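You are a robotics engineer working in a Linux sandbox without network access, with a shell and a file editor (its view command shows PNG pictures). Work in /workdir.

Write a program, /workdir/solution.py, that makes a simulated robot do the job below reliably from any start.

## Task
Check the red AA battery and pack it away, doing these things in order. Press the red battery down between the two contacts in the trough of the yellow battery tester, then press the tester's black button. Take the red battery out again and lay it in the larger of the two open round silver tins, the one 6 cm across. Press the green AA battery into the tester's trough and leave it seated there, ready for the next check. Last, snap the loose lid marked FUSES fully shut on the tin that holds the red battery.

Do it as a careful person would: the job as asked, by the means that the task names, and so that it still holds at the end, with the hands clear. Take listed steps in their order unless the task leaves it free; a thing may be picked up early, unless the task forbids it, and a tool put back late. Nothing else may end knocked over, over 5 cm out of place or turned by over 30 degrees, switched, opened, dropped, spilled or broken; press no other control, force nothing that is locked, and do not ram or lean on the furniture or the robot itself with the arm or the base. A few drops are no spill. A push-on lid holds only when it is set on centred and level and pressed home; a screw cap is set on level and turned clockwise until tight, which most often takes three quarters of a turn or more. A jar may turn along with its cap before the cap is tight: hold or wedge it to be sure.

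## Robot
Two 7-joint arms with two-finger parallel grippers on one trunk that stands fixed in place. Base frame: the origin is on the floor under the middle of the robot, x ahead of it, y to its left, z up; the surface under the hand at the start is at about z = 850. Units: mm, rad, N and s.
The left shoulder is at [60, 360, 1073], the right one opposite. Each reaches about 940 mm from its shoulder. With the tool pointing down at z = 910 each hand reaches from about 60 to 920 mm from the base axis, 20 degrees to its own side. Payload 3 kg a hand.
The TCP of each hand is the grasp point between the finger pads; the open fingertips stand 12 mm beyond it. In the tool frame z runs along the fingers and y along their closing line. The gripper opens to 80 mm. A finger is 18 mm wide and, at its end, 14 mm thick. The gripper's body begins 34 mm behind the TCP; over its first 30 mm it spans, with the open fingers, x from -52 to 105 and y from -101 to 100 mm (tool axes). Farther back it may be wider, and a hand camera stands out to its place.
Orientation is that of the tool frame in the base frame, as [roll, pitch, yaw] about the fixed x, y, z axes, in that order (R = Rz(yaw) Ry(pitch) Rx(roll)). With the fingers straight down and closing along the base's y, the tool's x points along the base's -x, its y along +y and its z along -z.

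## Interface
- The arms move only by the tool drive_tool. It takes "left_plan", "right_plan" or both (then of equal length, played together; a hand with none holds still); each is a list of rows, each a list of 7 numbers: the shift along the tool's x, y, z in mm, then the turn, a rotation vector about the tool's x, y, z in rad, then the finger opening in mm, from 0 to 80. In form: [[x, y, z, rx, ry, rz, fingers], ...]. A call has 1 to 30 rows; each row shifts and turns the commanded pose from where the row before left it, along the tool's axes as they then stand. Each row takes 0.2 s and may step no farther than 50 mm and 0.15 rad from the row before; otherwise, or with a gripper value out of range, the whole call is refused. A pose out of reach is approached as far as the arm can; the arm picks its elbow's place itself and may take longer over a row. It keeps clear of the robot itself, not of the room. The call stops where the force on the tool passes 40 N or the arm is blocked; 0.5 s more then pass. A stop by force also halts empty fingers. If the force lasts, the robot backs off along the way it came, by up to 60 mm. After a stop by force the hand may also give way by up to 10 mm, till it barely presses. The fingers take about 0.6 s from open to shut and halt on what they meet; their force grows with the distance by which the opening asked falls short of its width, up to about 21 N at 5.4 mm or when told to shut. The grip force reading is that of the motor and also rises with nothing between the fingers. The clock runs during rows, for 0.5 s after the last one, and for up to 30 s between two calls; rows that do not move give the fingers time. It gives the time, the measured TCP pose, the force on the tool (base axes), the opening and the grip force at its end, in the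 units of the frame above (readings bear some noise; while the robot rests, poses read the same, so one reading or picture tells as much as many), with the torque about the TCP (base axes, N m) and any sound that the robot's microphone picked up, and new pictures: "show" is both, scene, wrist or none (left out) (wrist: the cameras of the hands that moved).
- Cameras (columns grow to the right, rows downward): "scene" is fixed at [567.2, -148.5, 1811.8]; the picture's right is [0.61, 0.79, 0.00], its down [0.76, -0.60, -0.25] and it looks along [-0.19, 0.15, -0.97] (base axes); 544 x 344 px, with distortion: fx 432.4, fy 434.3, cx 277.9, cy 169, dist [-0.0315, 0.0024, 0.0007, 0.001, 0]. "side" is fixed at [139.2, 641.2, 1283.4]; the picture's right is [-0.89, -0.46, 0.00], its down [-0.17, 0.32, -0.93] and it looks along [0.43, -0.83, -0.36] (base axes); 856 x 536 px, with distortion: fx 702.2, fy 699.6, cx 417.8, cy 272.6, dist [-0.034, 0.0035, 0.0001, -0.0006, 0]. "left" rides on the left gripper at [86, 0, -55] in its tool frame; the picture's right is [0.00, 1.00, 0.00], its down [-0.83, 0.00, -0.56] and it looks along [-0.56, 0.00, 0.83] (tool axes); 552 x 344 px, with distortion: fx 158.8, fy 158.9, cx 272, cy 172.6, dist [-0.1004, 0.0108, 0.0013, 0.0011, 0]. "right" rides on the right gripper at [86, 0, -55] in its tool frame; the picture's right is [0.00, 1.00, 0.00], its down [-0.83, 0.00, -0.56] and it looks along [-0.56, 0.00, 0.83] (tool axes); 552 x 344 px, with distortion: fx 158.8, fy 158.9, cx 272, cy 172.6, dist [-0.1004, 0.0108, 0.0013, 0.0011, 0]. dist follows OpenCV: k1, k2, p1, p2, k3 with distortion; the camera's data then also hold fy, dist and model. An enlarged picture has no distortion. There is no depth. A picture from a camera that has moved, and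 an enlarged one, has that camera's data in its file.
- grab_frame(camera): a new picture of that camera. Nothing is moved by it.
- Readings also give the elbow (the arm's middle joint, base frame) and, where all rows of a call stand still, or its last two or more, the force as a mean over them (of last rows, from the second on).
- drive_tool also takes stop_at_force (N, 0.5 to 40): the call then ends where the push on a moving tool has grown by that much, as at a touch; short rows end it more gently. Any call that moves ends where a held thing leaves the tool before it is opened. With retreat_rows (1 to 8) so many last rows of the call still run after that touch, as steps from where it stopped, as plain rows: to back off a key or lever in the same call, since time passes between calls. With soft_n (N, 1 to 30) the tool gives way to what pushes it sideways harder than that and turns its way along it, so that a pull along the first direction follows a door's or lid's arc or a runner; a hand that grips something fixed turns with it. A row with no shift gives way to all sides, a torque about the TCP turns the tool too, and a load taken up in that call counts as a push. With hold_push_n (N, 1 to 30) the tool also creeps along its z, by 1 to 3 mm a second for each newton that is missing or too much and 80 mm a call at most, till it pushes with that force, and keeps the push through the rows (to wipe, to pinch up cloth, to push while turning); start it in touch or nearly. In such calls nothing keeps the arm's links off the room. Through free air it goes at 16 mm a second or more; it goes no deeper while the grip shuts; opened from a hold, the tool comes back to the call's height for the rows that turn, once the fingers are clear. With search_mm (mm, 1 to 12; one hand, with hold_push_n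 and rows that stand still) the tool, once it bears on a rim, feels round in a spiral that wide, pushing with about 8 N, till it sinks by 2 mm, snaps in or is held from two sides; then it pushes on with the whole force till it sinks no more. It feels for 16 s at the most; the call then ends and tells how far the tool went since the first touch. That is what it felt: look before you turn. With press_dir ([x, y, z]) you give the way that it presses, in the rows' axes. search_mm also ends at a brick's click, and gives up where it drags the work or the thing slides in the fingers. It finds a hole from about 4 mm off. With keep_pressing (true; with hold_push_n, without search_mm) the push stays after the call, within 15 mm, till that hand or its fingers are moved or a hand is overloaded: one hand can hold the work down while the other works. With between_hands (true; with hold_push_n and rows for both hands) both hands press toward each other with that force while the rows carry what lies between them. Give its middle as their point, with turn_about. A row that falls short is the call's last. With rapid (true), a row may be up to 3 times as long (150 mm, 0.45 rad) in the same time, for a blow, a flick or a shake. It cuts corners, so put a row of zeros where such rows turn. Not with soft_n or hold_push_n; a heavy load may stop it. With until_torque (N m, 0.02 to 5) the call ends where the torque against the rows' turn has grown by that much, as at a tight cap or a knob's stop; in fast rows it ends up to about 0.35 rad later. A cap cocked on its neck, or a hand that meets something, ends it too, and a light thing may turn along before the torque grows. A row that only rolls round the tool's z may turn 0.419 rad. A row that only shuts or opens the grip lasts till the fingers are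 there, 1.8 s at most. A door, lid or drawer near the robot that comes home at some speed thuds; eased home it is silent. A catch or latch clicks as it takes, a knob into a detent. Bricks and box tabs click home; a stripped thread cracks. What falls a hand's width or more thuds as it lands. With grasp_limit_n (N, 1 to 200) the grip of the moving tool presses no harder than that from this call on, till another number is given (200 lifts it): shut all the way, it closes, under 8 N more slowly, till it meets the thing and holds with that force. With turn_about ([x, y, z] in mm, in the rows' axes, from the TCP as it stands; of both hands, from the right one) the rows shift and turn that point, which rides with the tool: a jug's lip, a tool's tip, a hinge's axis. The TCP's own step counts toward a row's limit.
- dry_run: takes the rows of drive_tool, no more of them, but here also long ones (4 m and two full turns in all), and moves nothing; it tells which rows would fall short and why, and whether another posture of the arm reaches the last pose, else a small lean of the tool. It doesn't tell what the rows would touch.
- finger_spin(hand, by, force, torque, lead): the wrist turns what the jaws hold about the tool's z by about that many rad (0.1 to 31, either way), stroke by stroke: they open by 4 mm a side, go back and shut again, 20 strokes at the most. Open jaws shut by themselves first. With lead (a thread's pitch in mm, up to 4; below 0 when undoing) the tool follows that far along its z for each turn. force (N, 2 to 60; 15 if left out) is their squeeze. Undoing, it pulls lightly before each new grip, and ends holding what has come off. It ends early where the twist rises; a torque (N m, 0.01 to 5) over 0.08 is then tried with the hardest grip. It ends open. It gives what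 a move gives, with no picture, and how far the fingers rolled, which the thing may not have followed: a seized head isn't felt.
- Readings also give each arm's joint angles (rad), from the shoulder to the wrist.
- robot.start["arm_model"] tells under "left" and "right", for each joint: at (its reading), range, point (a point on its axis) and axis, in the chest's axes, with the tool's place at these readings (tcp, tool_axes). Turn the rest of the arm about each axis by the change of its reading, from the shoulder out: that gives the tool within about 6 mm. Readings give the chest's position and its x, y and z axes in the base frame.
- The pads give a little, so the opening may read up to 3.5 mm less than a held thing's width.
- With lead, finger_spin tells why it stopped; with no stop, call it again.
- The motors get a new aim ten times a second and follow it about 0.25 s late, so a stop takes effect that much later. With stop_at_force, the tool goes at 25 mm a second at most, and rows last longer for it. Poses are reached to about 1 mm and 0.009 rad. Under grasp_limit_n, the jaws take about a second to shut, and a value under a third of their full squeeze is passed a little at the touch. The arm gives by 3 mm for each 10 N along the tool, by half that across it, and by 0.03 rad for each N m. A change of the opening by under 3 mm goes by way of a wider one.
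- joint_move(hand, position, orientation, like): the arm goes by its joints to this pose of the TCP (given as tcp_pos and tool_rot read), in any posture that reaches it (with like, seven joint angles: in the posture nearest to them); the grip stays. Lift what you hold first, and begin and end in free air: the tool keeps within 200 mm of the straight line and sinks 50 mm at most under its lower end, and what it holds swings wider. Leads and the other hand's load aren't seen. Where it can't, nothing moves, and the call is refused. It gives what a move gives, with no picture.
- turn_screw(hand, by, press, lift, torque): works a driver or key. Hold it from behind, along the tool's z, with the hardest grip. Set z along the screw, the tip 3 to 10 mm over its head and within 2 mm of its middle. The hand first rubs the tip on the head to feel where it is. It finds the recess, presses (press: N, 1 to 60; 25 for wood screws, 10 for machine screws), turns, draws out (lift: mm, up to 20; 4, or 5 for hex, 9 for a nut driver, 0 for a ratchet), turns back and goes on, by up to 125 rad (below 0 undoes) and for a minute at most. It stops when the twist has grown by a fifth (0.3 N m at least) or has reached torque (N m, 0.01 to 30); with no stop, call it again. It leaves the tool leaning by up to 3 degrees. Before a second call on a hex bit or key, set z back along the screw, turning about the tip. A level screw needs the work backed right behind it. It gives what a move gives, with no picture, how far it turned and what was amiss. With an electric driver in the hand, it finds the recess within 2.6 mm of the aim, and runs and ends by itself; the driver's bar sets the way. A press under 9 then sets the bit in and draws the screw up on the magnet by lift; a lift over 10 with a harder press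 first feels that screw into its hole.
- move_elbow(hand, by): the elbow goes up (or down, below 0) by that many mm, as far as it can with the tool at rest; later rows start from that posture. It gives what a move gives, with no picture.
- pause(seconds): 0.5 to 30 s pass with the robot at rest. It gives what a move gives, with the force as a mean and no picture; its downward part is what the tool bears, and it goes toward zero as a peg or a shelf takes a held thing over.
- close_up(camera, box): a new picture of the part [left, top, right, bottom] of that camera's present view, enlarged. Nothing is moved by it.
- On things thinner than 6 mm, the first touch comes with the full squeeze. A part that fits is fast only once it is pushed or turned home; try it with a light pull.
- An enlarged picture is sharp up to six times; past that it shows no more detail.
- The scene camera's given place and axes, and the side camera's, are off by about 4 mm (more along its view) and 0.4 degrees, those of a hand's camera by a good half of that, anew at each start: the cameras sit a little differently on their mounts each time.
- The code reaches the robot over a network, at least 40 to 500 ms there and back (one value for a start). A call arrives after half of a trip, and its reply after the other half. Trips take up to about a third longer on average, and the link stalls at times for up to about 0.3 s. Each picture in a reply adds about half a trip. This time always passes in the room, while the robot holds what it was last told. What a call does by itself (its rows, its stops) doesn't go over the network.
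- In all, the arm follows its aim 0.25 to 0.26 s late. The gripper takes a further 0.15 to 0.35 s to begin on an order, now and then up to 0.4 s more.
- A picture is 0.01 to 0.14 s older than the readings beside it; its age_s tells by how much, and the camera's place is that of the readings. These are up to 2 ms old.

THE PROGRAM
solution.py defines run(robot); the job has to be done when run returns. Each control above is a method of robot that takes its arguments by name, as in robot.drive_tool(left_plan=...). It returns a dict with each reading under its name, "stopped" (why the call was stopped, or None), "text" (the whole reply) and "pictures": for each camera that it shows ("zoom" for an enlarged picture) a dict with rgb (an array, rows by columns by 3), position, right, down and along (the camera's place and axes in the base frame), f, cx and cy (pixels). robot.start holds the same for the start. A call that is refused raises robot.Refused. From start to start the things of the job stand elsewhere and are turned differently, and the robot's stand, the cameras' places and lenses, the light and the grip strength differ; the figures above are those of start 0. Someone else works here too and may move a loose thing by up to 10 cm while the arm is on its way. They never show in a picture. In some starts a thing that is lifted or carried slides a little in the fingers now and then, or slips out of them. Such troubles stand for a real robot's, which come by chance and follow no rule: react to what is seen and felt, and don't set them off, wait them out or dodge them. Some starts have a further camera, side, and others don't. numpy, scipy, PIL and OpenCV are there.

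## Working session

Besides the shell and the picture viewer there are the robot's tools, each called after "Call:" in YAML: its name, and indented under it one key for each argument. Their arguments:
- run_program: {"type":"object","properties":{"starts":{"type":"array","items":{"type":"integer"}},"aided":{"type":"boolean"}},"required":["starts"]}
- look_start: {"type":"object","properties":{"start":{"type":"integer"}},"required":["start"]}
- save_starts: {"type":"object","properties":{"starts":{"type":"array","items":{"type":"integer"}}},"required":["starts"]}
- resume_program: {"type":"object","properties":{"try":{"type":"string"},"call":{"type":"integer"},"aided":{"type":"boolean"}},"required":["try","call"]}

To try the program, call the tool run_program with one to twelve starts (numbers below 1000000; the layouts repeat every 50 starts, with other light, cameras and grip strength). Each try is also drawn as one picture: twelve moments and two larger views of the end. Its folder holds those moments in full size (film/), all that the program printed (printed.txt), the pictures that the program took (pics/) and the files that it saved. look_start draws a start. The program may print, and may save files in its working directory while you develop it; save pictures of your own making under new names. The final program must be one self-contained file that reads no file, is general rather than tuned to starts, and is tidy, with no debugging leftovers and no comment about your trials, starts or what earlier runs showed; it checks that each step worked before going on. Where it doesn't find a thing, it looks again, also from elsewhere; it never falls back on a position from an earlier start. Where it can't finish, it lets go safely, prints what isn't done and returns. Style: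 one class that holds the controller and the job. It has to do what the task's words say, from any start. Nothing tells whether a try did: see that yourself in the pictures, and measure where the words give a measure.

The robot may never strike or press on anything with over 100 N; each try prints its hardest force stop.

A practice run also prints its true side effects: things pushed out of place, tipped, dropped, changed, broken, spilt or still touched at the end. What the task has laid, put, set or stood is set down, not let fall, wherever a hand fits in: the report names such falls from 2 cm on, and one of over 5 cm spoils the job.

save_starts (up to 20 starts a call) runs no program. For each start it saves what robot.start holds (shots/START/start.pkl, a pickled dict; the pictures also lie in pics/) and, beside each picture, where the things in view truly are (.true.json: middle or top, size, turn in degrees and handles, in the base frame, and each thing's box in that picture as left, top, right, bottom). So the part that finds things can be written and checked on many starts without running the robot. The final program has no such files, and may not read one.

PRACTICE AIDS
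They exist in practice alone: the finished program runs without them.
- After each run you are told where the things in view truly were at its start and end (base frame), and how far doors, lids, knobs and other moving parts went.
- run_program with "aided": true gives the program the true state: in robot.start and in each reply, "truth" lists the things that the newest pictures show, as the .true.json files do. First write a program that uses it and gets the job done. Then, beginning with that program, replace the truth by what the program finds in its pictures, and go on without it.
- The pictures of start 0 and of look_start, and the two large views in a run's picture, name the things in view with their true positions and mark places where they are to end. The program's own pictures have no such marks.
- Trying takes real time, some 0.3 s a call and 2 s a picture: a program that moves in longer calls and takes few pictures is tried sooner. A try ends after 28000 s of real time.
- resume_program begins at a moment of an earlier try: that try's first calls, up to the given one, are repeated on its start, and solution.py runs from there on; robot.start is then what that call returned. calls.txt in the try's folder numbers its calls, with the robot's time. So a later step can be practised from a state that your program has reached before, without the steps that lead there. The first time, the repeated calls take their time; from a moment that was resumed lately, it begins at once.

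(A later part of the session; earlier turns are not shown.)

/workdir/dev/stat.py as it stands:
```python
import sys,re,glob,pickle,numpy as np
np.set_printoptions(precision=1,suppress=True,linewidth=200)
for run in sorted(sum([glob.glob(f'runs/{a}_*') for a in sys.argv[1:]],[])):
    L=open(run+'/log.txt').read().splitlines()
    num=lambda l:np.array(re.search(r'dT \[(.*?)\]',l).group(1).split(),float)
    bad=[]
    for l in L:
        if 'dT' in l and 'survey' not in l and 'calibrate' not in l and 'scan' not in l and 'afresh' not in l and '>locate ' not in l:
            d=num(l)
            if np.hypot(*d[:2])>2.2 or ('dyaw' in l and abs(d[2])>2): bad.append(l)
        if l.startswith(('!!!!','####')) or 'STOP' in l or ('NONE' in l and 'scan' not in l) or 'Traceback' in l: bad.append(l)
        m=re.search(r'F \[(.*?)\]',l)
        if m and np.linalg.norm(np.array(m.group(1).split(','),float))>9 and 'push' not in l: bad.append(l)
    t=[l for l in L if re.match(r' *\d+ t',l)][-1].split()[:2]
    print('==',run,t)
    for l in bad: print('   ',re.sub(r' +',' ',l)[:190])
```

Call:
run_program:
  starts: [10,18,19,20,21,24,25,26]
  aided: true

```text
start 10: the program ran to its end; ended at 453 s after 328 calls; force stops 0; side effects: cell on the floor; picture: runs/022_start10/film.png
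truly, at the start (base frame, mm): aa battery middle [547.0, 306.0, 857.0], turned -115.0 degrees; cell tester trough top [561.0, 120.0, 862.0], turned -90.0 degrees; cell tester test button middle [615.0, 89.0, 876.0], slid to -0.0 (shut 0.0, open 5.0); fuse tin middle [449.0, -55.0, 862.0], turned 69.0 degrees; aa battery middle [524.0, 29.0, 857.0], turned 0.0 degrees; fuse tin lid middle [540.0, -160.0, 856.0], turned -90.0 degrees; pick-up magnet middle [690.0, -30.0, 872.0], turned -90.0 degrees; cell tester plunger contact middle [561.0, 88.0, 869.0], slid to 0.0 (shut 0.0, open 7.0); cell tester middle [594.0, 120.0, 862.0], turned -90.0 degrees; kitchen scale tare button middle [714.0, 45.0, 869.0], slid to -0.0 (shut 0.0, open 2.0); aa battery middle [687.0, 400.0, 857.0], turned -82.0 degrees; silver disc tin middle [787.0, -378.0, 871.0], turned -90.0 degrees; kitchen scale middle [800.0, 100.0, 859.0], turned -90.0 degrees
truly, at the end (base frame, mm): aa battery middle [195.0, 81.0, 7.0], turned -46.0 degrees; cell tester trough top [563.0, 120.0, 862.0], turned -90.0 degrees; cell tester test button middle [616.0, 89.0, 876.0], slid to -0.0 (shut 0.0, open 5.0); fuse tin middle [449.0, -55.0, 862.0], turned 69.0 degrees; aa battery middle [524.0, 29.0, 857.0], turned 0.0 degrees; aa battery middle [687.0, 400.0, 857.0], turned -82.0 degrees; fuse tin lid middle [540.0, -160.0, 856.0], turned -90.0 degrees; cell tester middle [595.0, 120.0, 862.0], turned -90.0 degrees; cell tester plunger contact middle [563.0, 88.0, 869.0], slid to 0.0 (shut 0.0, open 7.0); glass bowl middle [749.0, -584.0, 890.0], turned -90.0 degrees; silver disc tin middle [787.0, -378.0, 871.0], turned -90.0 degrees; small binder clip jaw middle [769.0, -598.0, 879.0], turned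 to -0.0 degrees (shut 0.0, open 38.0)
truly, parts that move: cell tester test button slides from 0 (shut) to 5 (open) mm: -0 at the start, -0 to 5 on the way, -0 at the end; cell tester plunger contact slides from 0 (shut) to 7 (open) mm: 0 at the start, 0 to 5.2 on the way, 0 at the end; kitchen scale tare button slides from 0 (shut) to 2 (open) mm: -0 at the start, -0 to -0 on the way, -0 at the end; cell tester spring contact slides from 0 (shut) to 1 (open) mm: -0 at the start, -0 to 0.2 on the way, -0 at the end; small binder clip jaw turns from 0 (shut) to 38 (open) degrees: -0 at the start, -0 to -0 on the way, -0 at the end; top right parts cabinet drawer slides from 0 (shut) to 125 (open) mm: 0 at the start, 0 to 0 on the way, 0 at the end; middle right parts cabinet drawer slides from 0 (shut) to 125 (open) mm: 0 at the start, 0 to 0 on the way, 0 at the end; blue binder clip jaw turns from 0 (shut) to 38 (open) degrees: -0 at the start, -0 to -0 on the way, -0 at the end
Setback: red: it has been moved
Done: seat the red battery in the tester and press the button
Setback: red: slipped out of the fingers
Setback: red: not found
Setback: red: not found
Setback: red: not found
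Setback: red: not found
Setback: red: not found
Setback: red: not found
Setback: red: not found
NOT done: lay the red battery in the large tin
NOT done: seat the green battery in the tester
NOT done: snap the lid shut on the tin
NOT done: confirm that the green battery is still seated

start 18: the program ran to its end; ended at 312 s after 207 calls; force stops 0; side effects: none; picture: runs/022_start18/film.png
truly, at the start (base frame, mm): aa battery middle [590.0, 273.0, 857.0], turned -175.0 degrees; cell tester trough top [611.0, 120.0, 862.0], turned -90.0 degrees; cell tester test button middle [665.0, 89.0, 876.0], slid to -0.0 (shut 0.0, open 5.0); fuse tin middle [697.0, -117.0, 862.0], turned 173.0 degrees; aa battery middle [539.0, 55.0, 857.0], turned 102.0 degrees; fuse tin lid middle [590.0, -160.0, 856.0], turned -90.0 degrees; cell tester spring contact middle [611.0, 150.0, 869.0], slid to -0.0 (shut 0.0, open 1.0); cell tester middle [644.0, 120.0, 862.0], turned -90.0 degrees; cell tester plunger contact middle [611.0, 88.0, 869.0], slid to 0.0 (shut 0.0, open 7.0); aa battery middle [737.0, 400.0, 857.0], turned -82.0 degrees; pick-up magnet middle [740.0, -30.0, 872.0], turned -90.0 degrees; kitchen scale tare button middle [764.0, 45.0, 869.0], slid to -0.0 (shut 0.0, open 2.0); silver disc tin middle [837.0, -378.0, 871.0], turned -90.0 degrees; kitchen scale middle [850.0, 100.0, 859.0], turned -90.0 degrees; screw tin lid middle [880.0, 425.0, 867.0], turned -90.0 degrees; screw tin middle [880.0, 425.0, 861.0], turned -90.0 degrees
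truly, at the end (base frame, mm): aa battery middle [701.0, -116.0, 861.0], turned 91.0 degrees; cell tester trough top [613.0, 120.0, 862.0], turned -90.0 degrees; cell tester test button middle [666.0, 89.0, 876.0], slid to -0.0 (shut 0.0, open 5.0); fuse tin middle [704.0, -115.0, 862.0], turned 174.0 degrees; aa battery middle [615.0, 122.0, 869.0], turned 90.0 degrees; cell tester spring contact middle [613.0, 150.0, 869.0], slid to -0.0 (shut 0.0, open 1.0); aa battery middle [737.0, 400.0, 857.0], turned -82.0 degrees; cell tester middle [646.0, 120.0, 862.0], turned -90.0 degrees; cell tester plunger contact middle [613.0, 88.0, 869.0], slid to 0.0 (shut 0.0, open 7.0); fuse tin lid middle [704.0, -115.0, 870.0], turned -90.0 degrees
truly, parts that move: cell tester test button slides from 0 (shut) to 5 (open) mm: -0 at the start, -0 to 5 on the way, -0 at the end; cell tester spring contact slides from 0 (shut) to 1 (open) mm: -0 at the start, -0 to 0.2 on the way, -0 at the end; cell tester plunger contact slides from 0 (shut) to 7 (open) mm: 0 at the start, 0 to 5.2 on the way, 0 at the end; kitchen scale tare button slides from 0 (shut) to 2 (open) mm: -0 at the start, -0 to -0 on the way, -0 at the end; blue binder clip jaw turns from 0 (shut) to 38 (open) degrees: -0 at the start, -0 to -0 on the way, -0 at the end; blue binder clip lever turns from 0 (shut) to 160 (open) degrees: -0 at the start, -0 to -0 on the way, -0 at the end; blue binder clip lever turns from 0 (shut) to 160 (open) degrees: -0 at the start, -0 to -0 on the way, -0 at the end; blue binder clip lever turns from 0 (shut) to 160 (open) degrees: -0 at the start, -0 to -0 on the way, -0 at the end
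Setback: red: it has been moved
Setback: red: slipped out of the fingers
Done: seat the red battery in the tester and press the button
Setback: red: slipped out of the fingers
Done: lay the red battery in the large tin
Setback: green: slipped out of the fingers
Done: seat the green battery in the tester
Done: snap the lid shut on the tin
Done: confirm that the green battery is still seated

start 19: the program ran to its end; ended at 318 s after 197 calls; force stops 0; side effects: none; picture: runs/022_start19/film.png
truly, at the start (base frame, mm): aa battery middle [552.0, 117.0, 857.0], turned 155.0 degrees; cell tester trough top [561.0, 20.0, 862.0], turned -90.0 degrees; cell tester test button middle [615.0, -11.0, 876.0], slid to -0.0 (shut 0.0, open 5.0); fuse tin middle [642.0, -251.0, 862.0], turned 1.0 degrees; aa battery middle [487.0, -41.0, 857.0], turned -55.0 degrees; fuse tin lid middle [540.0, -260.0, 856.0], turned -90.0 degrees; cell tester plunger contact middle [561.0, -12.0, 869.0], slid to 0.0 (shut 0.0, open 7.0); cell tester middle [594.0, 20.0, 862.0], turned -90.0 degrees; pick-up magnet middle [690.0, -130.0, 872.0], turned -90.0 degrees
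truly, at the end (base frame, mm): aa battery middle [647.0, -249.0, 861.0], turned 90.0 degrees; cell tester trough top [562.0, 20.0, 862.0], turned -90.0 degrees; cell tester test button middle [616.0, -11.0, 876.0], slid to -0.0 (shut 0.0, open 5.0); fuse tin middle [649.0, -249.0, 862.0], turned 1.0 degrees; aa battery middle [564.0, 21.0, 869.0], turned -90.0 degrees; fuse tin lid middle [649.0, -249.0, 870.0], turned -91.0 degrees; aa battery middle [687.0, 300.0, 857.0], turned -82.0 degrees; silver disc tin middle [787.0, -478.0, 871.0], turned -90.0 degrees; pick-up magnet middle [690.0, -130.0, 872.0], turned -90.0 degrees; cell tester spring contact middle [563.0, 50.0, 869.0], slid to -0.0 (shut 0.0, open 1.0)
truly, parts that move: cell tester test button slides from 0 (shut) to 5 (open) mm: -0 at the start, -0 to 5 on the way, -0 at the end; cell tester plunger contact slides from 0 (shut) to 7 (open) mm: 0 at the start, 0 to 5.2 on the way, 0 at the end; cell tester spring contact slides from 0 (shut) to 1 (open) mm: -0 at the start, -0 to 0.2 on the way, -0 at the end; kitchen scale tare button slides from 0 (shut) to 2 (open) mm: -0 at the start, -0 to -0 on the way, -0 at the end; blue binder clip jaw turns from 0 (shut) to 38 (open) degrees: -0 at the start, -0 to -0 on the way, -0 at the end; blue binder clip lever turns from 0 (shut) to 160 (open) degrees: -0 at the start, -0 to -0 on the way, -0 at the end; blue binder clip lever turns from 0 (shut) to 160 (open) degrees: -0 at the start, -0 to -0 on the way, -0 at the end; blue binder clip lever turns from 0 (shut) to 160 (open) degrees: -0 at the start, -0 to -0 on the way, -0 at the end
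Setback: red: slipped out of the fingers
Done: seat the red battery in the tester and press the button
Setback: red: slipped out of the fingers
Done: lay the red battery in the large tin
Setback: green: slipped out of the fingers
Done: seat the green battery in the tester
Done: snap the lid shut on the tin
Done: confirm that the green battery is still seated

start 20: the program ran to its end; ended at 469 s after 330 calls; force stops 0; side effects: none; picture: runs/022_start20/film.png
truly, at the start (base frame, mm): aa battery middle [592.0, 284.0, 857.0], turned -68.0 degrees; cell tester trough top [611.0, 70.0, 862.0], turned -90.0 degrees; cell tester test button middle [665.0, 39.0, 876.0], slid to -0.0 (shut 0.0, open 5.0); fuse tin middle [506.0, -169.0, 862.0], turned 105.0 degrees; aa battery middle [525.0, -28.0, 857.0], turned -94.0 degrees; cell tester spring contact middle [611.0, 100.0, 869.0], slid to -0.0 (shut 0.0, open 1.0); fuse tin lid middle [590.0, -210.0, 856.0], turned -90.0 degrees; cell tester middle [644.0, 70.0, 862.0], turned -90.0 degrees; aa battery middle [737.0, 350.0, 857.0], turned -82.0 degrees; pick-up magnet middle [740.0, -80.0, 872.0], turned -90.0 degrees; kitchen scale tare button middle [764.0, -5.0, 869.0], slid to -0.0 (shut 0.0, open 2.0); kitchen scale middle [850.0, 50.0, 859.0], turned -90.0 degrees; silver disc tin middle [837.0, -428.0, 871.0], turned -90.0 degrees; screw tin lid middle [880.0, 375.0, 867.0], turned -90.0 degrees; steel parts dish middle [925.0, 235.0, 871.0], turned -90.0 degrees; screw tin middle [880.0, 375.0, 861.0], turned -90.0 degrees
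truly, at the end (base frame, mm): aa battery middle [507.0, -168.0, 861.0], turned -89.0 degrees; cell tester trough top [612.0, 70.0, 862.0], turned -90.0 degrees; cell tester test button middle [666.0, 39.0, 876.0], slid to -0.0 (shut 0.0, open 5.0); fuse tin middle [507.0, -169.0, 862.0], turned 105.0 degrees; aa battery middle [621.0, -4.0, 875.0], turned 0.0 degrees; fuse tin lid middle [590.0, -210.0, 856.0], turned -90.0 degrees; aa battery middle [737.0, 350.0, 857.0], turned -82.0 degrees; cell tester spring contact middle [612.0, 100.0, 869.0], slid to -0.0 (shut 0.0, open 1.0)
truly, parts that move: cell tester test button slides from 0 (shut) to 5 (open) mm: -0 at the start, -0 to 5 on the way, -0 at the end; cell tester spring contact slides from 0 (shut) to 1 (open) mm: -0 at the start, -0 to 0.2 on the way, -0 at the end; kitchen scale tare button slides from 0 (shut) to 2 (open) mm: -0 at the start, -0 to -0 on the way, -0 at the end; cell tester plunger contact slides from 0 (shut) to 7 (open) mm: 0 at the start, 0 to 5.2 on the way, 0 at the end; blue binder clip jaw turns from 0 (shut) to 38 (open) degrees: -0 at the start, -0 to -0 on the way, -0 at the end; top right parts cabinet drawer slides from 0 (shut) to 125 (open) mm: 0 at the start, 0 to 0 on the way, 0 at the end
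Done: seat the red battery in the tester and press the button
Setback: red: slipped out of the fingers
Done: lay the red battery in the large tin
Setback: green: slipped out of the fingers
Setback: green: not found
Setback: green: not found
Setback: green: not found
Setback: green: not found
Setback: green: not found
Setback: green: not found
Setback: green: not found
NOT done: seat the green battery in the tester
NOT done: snap the lid shut on the tin
NOT done: confirm that the green battery is still seated

start 21: the program ran to its end; ended at 257 s after 182 calls; force stops 0; side effects: none; picture: runs/022_start21/film.png
truly, at the start (base frame, mm): aa battery middle [549.0, 185.0, 857.0], turned 31.0 degrees; cell tester trough top [561.0, 20.0, 862.0], turned -90.0 degrees; cell tester test button middle [615.0, -11.0, 876.0], slid to -0.0 (shut 0.0, open 5.0); fuse tin middle [442.0, -214.0, 862.0], turned -83.0 degrees; aa battery middle [480.0, -60.0, 857.0], turned -90.0 degrees; fuse tin lid middle [540.0, -260.0, 856.0], turned -90.0 degrees; cell tester spring contact middle [561.0, 50.0, 869.0], slid to -0.0 (shut 0.0, open 1.0); cell tester middle [594.0, 20.0, 862.0], turned -90.0 degrees; pick-up magnet middle [690.0, -130.0, 872.0], turned -90.0 degrees; kitchen scale tare button middle [714.0, -55.0, 869.0], slid to -0.0 (shut 0.0, open 2.0); silver disc tin middle [787.0, -478.0, 871.0], turned -90.0 degrees; aa battery middle [687.0, 300.0, 857.0], turned -82.0 degrees; kitchen scale middle [800.0, 0.0, 859.0], turned -90.0 degrees
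truly, at the end (base frame, mm): aa battery middle [442.0, -214.0, 861.0], turned 90.0 degrees; cell tester trough top [564.0, 21.0, 862.0], turned -90.0 degrees; cell tester test button middle [617.0, -10.0, 876.0], slid to -0.0 (shut 0.0, open 5.0); fuse tin middle [442.0, -214.0, 862.0], turned -84.0 degrees; aa battery middle [435.0, -22.0, 857.0], turned -89.0 degrees; fuse tin lid middle [540.0, -260.0, 856.0], turned -90.0 degrees; aa battery middle [687.0, 300.0, 857.0], turned -82.0 degrees; silver disc tin middle [787.0, -478.0, 871.0], turned -90.0 degrees; cell tester spring contact middle [564.0, 51.0, 869.0], slid to -0.0 (shut 0.0, open 1.0); pick-up magnet middle [690.0, -130.0, 872.0], turned -90.0 degrees
truly, parts that move: cell tester test button slides from 0 (shut) to 5 (open) mm: -0 at the start, -0 to 5 on the way, -0 at the end; cell tester spring contact slides from 0 (shut) to 1 (open) mm: -0 at the start, -0 to 0.2 on the way, -0 at the end; kitchen scale tare button slides from 0 (shut) to 2 (open) mm: -0 at the start, -0 to -0 on the way, -0 at the end; cell tester plunger contact slides from 0 (shut) to 7 (open) mm: 0 at the start, 0 to 5.2 on the way, 0 at the end; blue binder clip jaw turns from 0 (shut) to 38 (open) degrees: -0 at the start, -0 to -0 on the way, -0 at the end; blue binder clip lever turns from 0 (shut) to 160 (open) degrees: -0 at the start, -0 to -0 on the way, -0 at the end
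Setback: tester: it moved while it was being measured
Setback: red: slipped out of the fingers
Done: seat the red battery in the tester and press the button
Setback: red: slipped out of the fingers
Setback: left hand: it can't get to [ 449. -276.  950.]
Setback: left hand: it can't get to [ 450. -276.  950.]
Setback: left hand: it can't get to [ 450. -276.  950.]
Setback: left hand: it can't get to [ 450. -276.  950.]
Setback: left hand: it can't get to [ 450. -276.  950.]
Setback: left hand: it can't get to [ 450. -276.  950.]
Setback: left hand: it can't get to [ 450. -276.  950.]
NOT done: lay the red battery in the large tin
NOT done: seat the green battery in the tester
NOT done: snap the lid shut on the tin
NOT done: confirm that the green battery is still seated

start 24: the program ran to its end; ended at 874 s after 713 calls; force stops 0; side effects: none; picture: runs/022_start24/film.png
truly, at the start (base frame, mm): aa battery middle [555.0, 262.0, 857.0], turned -97.0 degrees; cell tester trough top [561.0, 70.0, 862.0], turned -90.0 degrees; cell tester test button middle [615.0, 39.0, 876.0], slid to -0.0 (shut 0.0, open 5.0); fuse tin middle [654.0, -259.0, 862.0], turned -1.0 degrees; aa battery middle [509.0, 6.0, 857.0], turned -113.0 degrees; cell tester plunger contact middle [561.0, 38.0, 869.0], slid to 0.0 (shut 0.0, open 7.0); cell tester middle [594.0, 70.0, 862.0], turned -90.0 degrees; fuse tin lid middle [540.0, -210.0, 856.0], turned -90.0 degrees; kitchen scale tare button middle [714.0, -5.0, 869.0], slid to -0.0 (shut 0.0, open 2.0); pick-up magnet middle [690.0, -80.0, 872.0], turned -90.0 degrees; silver disc tin middle [787.0, -428.0, 871.0], turned -90.0 degrees; aa battery middle [687.0, 350.0, 857.0], turned -82.0 degrees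; kitchen scale middle [800.0, 50.0, 859.0], turned -90.0 degrees
truly, at the end (base frame, mm): aa battery middle [656.0, -260.0, 861.0], turned -91.0 degrees; cell tester trough top [562.0, 70.0, 862.0], turned -90.0 degrees; cell tester test button middle [616.0, 39.0, 876.0], slid to -0.0 (shut 0.0, open 5.0); fuse tin middle [653.0, -259.0, 862.0], turned -1.0 degrees; aa battery middle [560.0, 70.0, 869.0], turned -90.0 degrees; fuse tin lid middle [635.0, -240.0, 872.0], turned -101.0 degrees; aa battery middle [687.0, 350.0, 857.0], turned -82.0 degrees; silver disc tin middle [787.0, -428.0, 871.0], turned -90.0 degrees; cell tester middle [595.0, 70.0, 862.0], turned -90.0 degrees; glass bowl middle [749.0, -634.0, 890.0], turned -90.0 degrees; cell tester plunger contact middle [562.0, 38.0, 869.0], slid to 0.0 (shut 0.0, open 7.0)
truly, parts that move: cell tester test button slides from 0 (shut) to 5 (open) mm: -0 at the start, -0 to 5 on the way, -0 at the end; cell tester plunger contact slides from 0 (shut) to 7 (open) mm: 0 at the start, 0 to 5.2 on the way, 0 at the end; kitchen scale tare button slides from 0 (shut) to 2 (open) mm: -0 at the start, -0 to -0 on the way, -0 at the end; cell tester spring contact slides from 0 (shut) to 1 (open) mm: -0 at the start, -0 to 0.2 on the way, -0 at the end; blue binder clip jaw turns from 0 (shut) to 38 (open) degrees: -0 at the start, -0 to -0 on the way, -0 at the end; top right parts cabinet drawer slides from 0 (shut) to 125 (open) mm: 0 at the start, 0 to 0 on the way, 0 at the end; middle right parts cabinet drawer slides from 0 (shut) to 125 (open) mm: 0 at the start, 0 to 0 on the way, 0 at the end; bottom right parts cabinet drawer slides from 0 (shut) to 125 (open) mm: 0 at the start, 0 to 0 on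 the way, 0 at the end
Setback: red: it has been moved
Setback: red: slipped out of the fingers
Done: seat the red battery in the tester and press the button
Setback: red: slipped out of the fingers
Done: lay the red battery in the large tin
Setback: green: slipped out of the fingers
Done: seat the green battery in the tester
Setback: lid: slipped out of the fingers
Setback: lid: not seen clearly
Setback: lid: not seen clearly
Setback: lid: not seen clearly
Setback: lid: not seen clearly
Setback: lid: not seen clearly
Setback: lid: not seen clearly
Setback: lid: not seen clearly
NOT done: snap the lid shut on the tin
NOT done: confirm that the green battery is still seated

start 25: the program ran to its end; ended at 408 s after 298 calls; force stops 0; side effects: none; picture: runs/022_start25/film.png
truly, at the start (base frame, mm): aa battery middle [622.0, 330.0, 857.0], turned -43.0 degrees; cell tester trough top [611.0, 120.0, 862.0], turned -90.0 degrees; cell tester test button middle [665.0, 89.0, 876.0], slid to -0.0 (shut 0.0, open 5.0); fuse tin middle [490.0, -207.0, 862.0], turned 60.0 degrees; aa battery middle [559.0, 51.0, 857.0], turned 7.0 degrees; cell tester middle [644.0, 120.0, 862.0], turned -90.0 degrees; cell tester plunger contact middle [611.0, 88.0, 869.0], slid to 0.0 (shut 0.0, open 7.0); fuse tin lid middle [590.0, -160.0, 856.0], turned -90.0 degrees; aa battery middle [737.0, 400.0, 857.0], turned -82.0 degrees; kitchen scale tare button middle [764.0, 45.0, 869.0], slid to -0.0 (shut 0.0, open 2.0); kitchen scale middle [850.0, 100.0, 859.0], turned -90.0 degrees; pick-up magnet middle [740.0, -30.0, 872.0], turned -90.0 degrees; steel parts dish middle [925.0, 285.0, 871.0], turned -90.0 degrees; screw tin lid middle [880.0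, 425.0, 867.0], turned -90.0 degrees; screw tin middle [880.0, 425.0, 861.0], turned -90.0 degrees; silver disc tin middle [837.0, -378.0, 871.0], turned -90.0 degrees
truly, at the end (base frame, mm): aa battery middle [506.0, -217.0, 861.0], turned -90.0 degrees; cell tester trough top [612.0, 119.0, 862.0], turned -90.0 degrees; cell tester test button middle [666.0, 88.0, 876.0], slid to -0.0 (shut 0.0, open 5.0); fuse tin middle [505.0, -217.0, 862.0], turned 60.0 degrees; aa battery middle [611.0, 120.0, 869.0], turned -90.0 degrees; fuse tin lid middle [505.0, -217.0, 871.0], turned -29.0 degrees; cell tester spring contact middle [612.0, 148.0, 869.0], slid to -0.0 (shut 0.0, open 1.0); aa battery middle [737.0, 400.0, 857.0], turned -82.0 degrees; cell tester middle [645.0, 119.0, 862.0], turned -90.0 degrees; cell tester plunger contact middle [612.0, 86.0, 869.0], slid to 0.0 (shut 0.0, open 7.0)
truly, parts that move: cell tester test button slides from 0 (shut) to 5 (open) mm: -0 at the start, -0 to 5 on the way, -0 at the end; cell tester plunger contact slides from 0 (shut) to 7 (open) mm: 0 at the start, 0 to 5.2 on the way, 0 at the end; kitchen scale tare button slides from 0 (shut) to 2 (open) mm: -0 at the start, -0 to -0 on the way, -0 at the end; cell tester spring contact slides from 0 (shut) to 1 (open) mm: -0 at the start, -0 to 0.2 on the way, -0 at the end; small binder clip jaw turns from 0 (shut) to 38 (open) degrees: -0 at the start, -0 to -0 on the way, -0 at the end; small binder clip jaw turns from 0 (shut) to 38 (open) degrees: -0 at the start, -0 to -0 on the way, -0 at the end; small binder clip jaw turns from 0 (shut) to 38 (open) degrees: -0 at the start, -0 to -0 on the way, -0 at the end
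Setback: red: slipped out of the fingers
Done: seat the red battery in the tester and press the button
Setback: red: slipped out of the fingers
Done: lay the red battery in the large tin
Setback: green: the fingers missed it
Done: seat the green battery in the tester
Setback: lid: slipped out of the fingers
Setback: lid: it doesn't sit on the tin
Setback: lid: put down to be taken afresh
Setback: lid: it doesn't sit on the tin
Setback: lid: put down to be taken afresh
Setback: lid: it doesn't sit on the tin
Done: snap the lid shut on the tin
Setback: green: slipped out of the fingers
Done: confirm that the green battery is still seated

start 26: the program ran to its end; ended at 580 s after 492 calls; force stops 0; side effects: none; picture: runs/022_start26/film.png
truly, at the start (base frame, mm): aa battery middle [595.0, 236.0, 857.0], turned -124.0 degrees; cell tester trough top [611.0, 20.0, 862.0], turned -90.0 degrees; cell tester test button middle [665.0, -11.0, 876.0], slid to -0.0 (shut 0.0, open 5.0); fuse tin middle [690.0, -246.0, 862.0], turned -85.0 degrees; aa battery middle [537.0, -75.0, 857.0], turned -172.0 degrees; cell tester spring contact middle [611.0, 50.0, 869.0], slid to -0.0 (shut 0.0, open 1.0); fuse tin lid middle [590.0, -260.0, 856.0], turned -90.0 degrees; cell tester middle [644.0, 20.0, 862.0], turned -90.0 degrees; cell tester plunger contact middle [611.0, -12.0, 869.0], slid to 0.0 (shut 0.0, open 7.0); aa battery middle [737.0, 300.0, 857.0], turned -82.0 degrees; kitchen scale tare button middle [764.0, -55.0, 869.0], slid to -0.0 (shut 0.0, open 2.0); pick-up magnet middle [740.0, -130.0, 872.0], turned -90.0 degrees; kitchen scale middle [850.0, 0.0, 859.0], turned -90.0 degrees; silver disc tin middle [837.0, -478.0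, 871.0], turned -90.0 degrees; steel parts dish middle [925.0, 185.0, 871.0], turned -90.0 degrees; screw tin lid middle [880.0, 325.0, 867.0], turned -90.0 degrees
truly, at the end (base frame, mm): aa battery middle [699.0, -249.0, 861.0], turned -90.0 degrees; cell tester trough top [613.0, 20.0, 862.0], turned -90.0 degrees; cell tester test button middle [667.0, -11.0, 876.0], slid to -0.0 (shut 0.0, open 5.0); fuse tin middle [699.0, -249.0, 862.0], turned -84.0 degrees; aa battery middle [614.0, 21.0, 869.0], turned -90.0 degrees; fuse tin lid middle [699.0, -249.0, 870.0], turned -61.0 degrees; aa battery middle [737.0, 300.0, 857.0], turned -82.0 degrees; paint brush middle [580.0, 700.0, 788.0], turned -86.0 degrees
truly, parts that move: cell tester test button slides from 0 (shut) to 5 (open) mm: -0 at the start, -0 to 5 on the way, -0 at the end; cell tester spring contact slides from 0 (shut) to 1 (open) mm: -0 at the start, -0 to 0.2 on the way, -0 at the end; cell tester plunger contact slides from 0 (shut) to 7 (open) mm: 0 at the start, 0 to 5.2 on the way, 0 at the end; kitchen scale tare button slides from 0 (shut) to 2 (open) mm: -0 at the start, -0 to -0 on the way, -0 at the end; blue binder clip jaw turns from 0 (shut) to 38 (open) degrees: -0 at the start, -0 to -0 on the way, -0 at the end; blue binder clip lever turns from 0 (shut) to 160 (open) degrees: -0 at the start, -0 to -0 on the way, -0 at the end; blue binder clip lever turns from 0 (shut) to 160 (open) degrees: -0 at the start, -0 to -0 on the way, -0 at the end; blue binder clip lever turns from 0 (shut) to 160 (open) degrees: -0 at the start, -0 to -0 on the way, -0 at the end
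Done: seat the red battery in the tester and press the button
Setback: red: slipped out of the fingers
Done: lay the red battery in the large tin
Done: seat the green battery in the tester
Setback: lid: slipped out of the fingers
Setback: lid: not seen clearly
Setback: lid: not seen clearly
Setback: lid: not seen clearly
Setback: lid: not seen clearly
Setback: lid: not seen clearly
Setback: lid: put down to be taken afresh
Done: snap the lid shut on the tin
Done: confirm that the green battery is still seated
```

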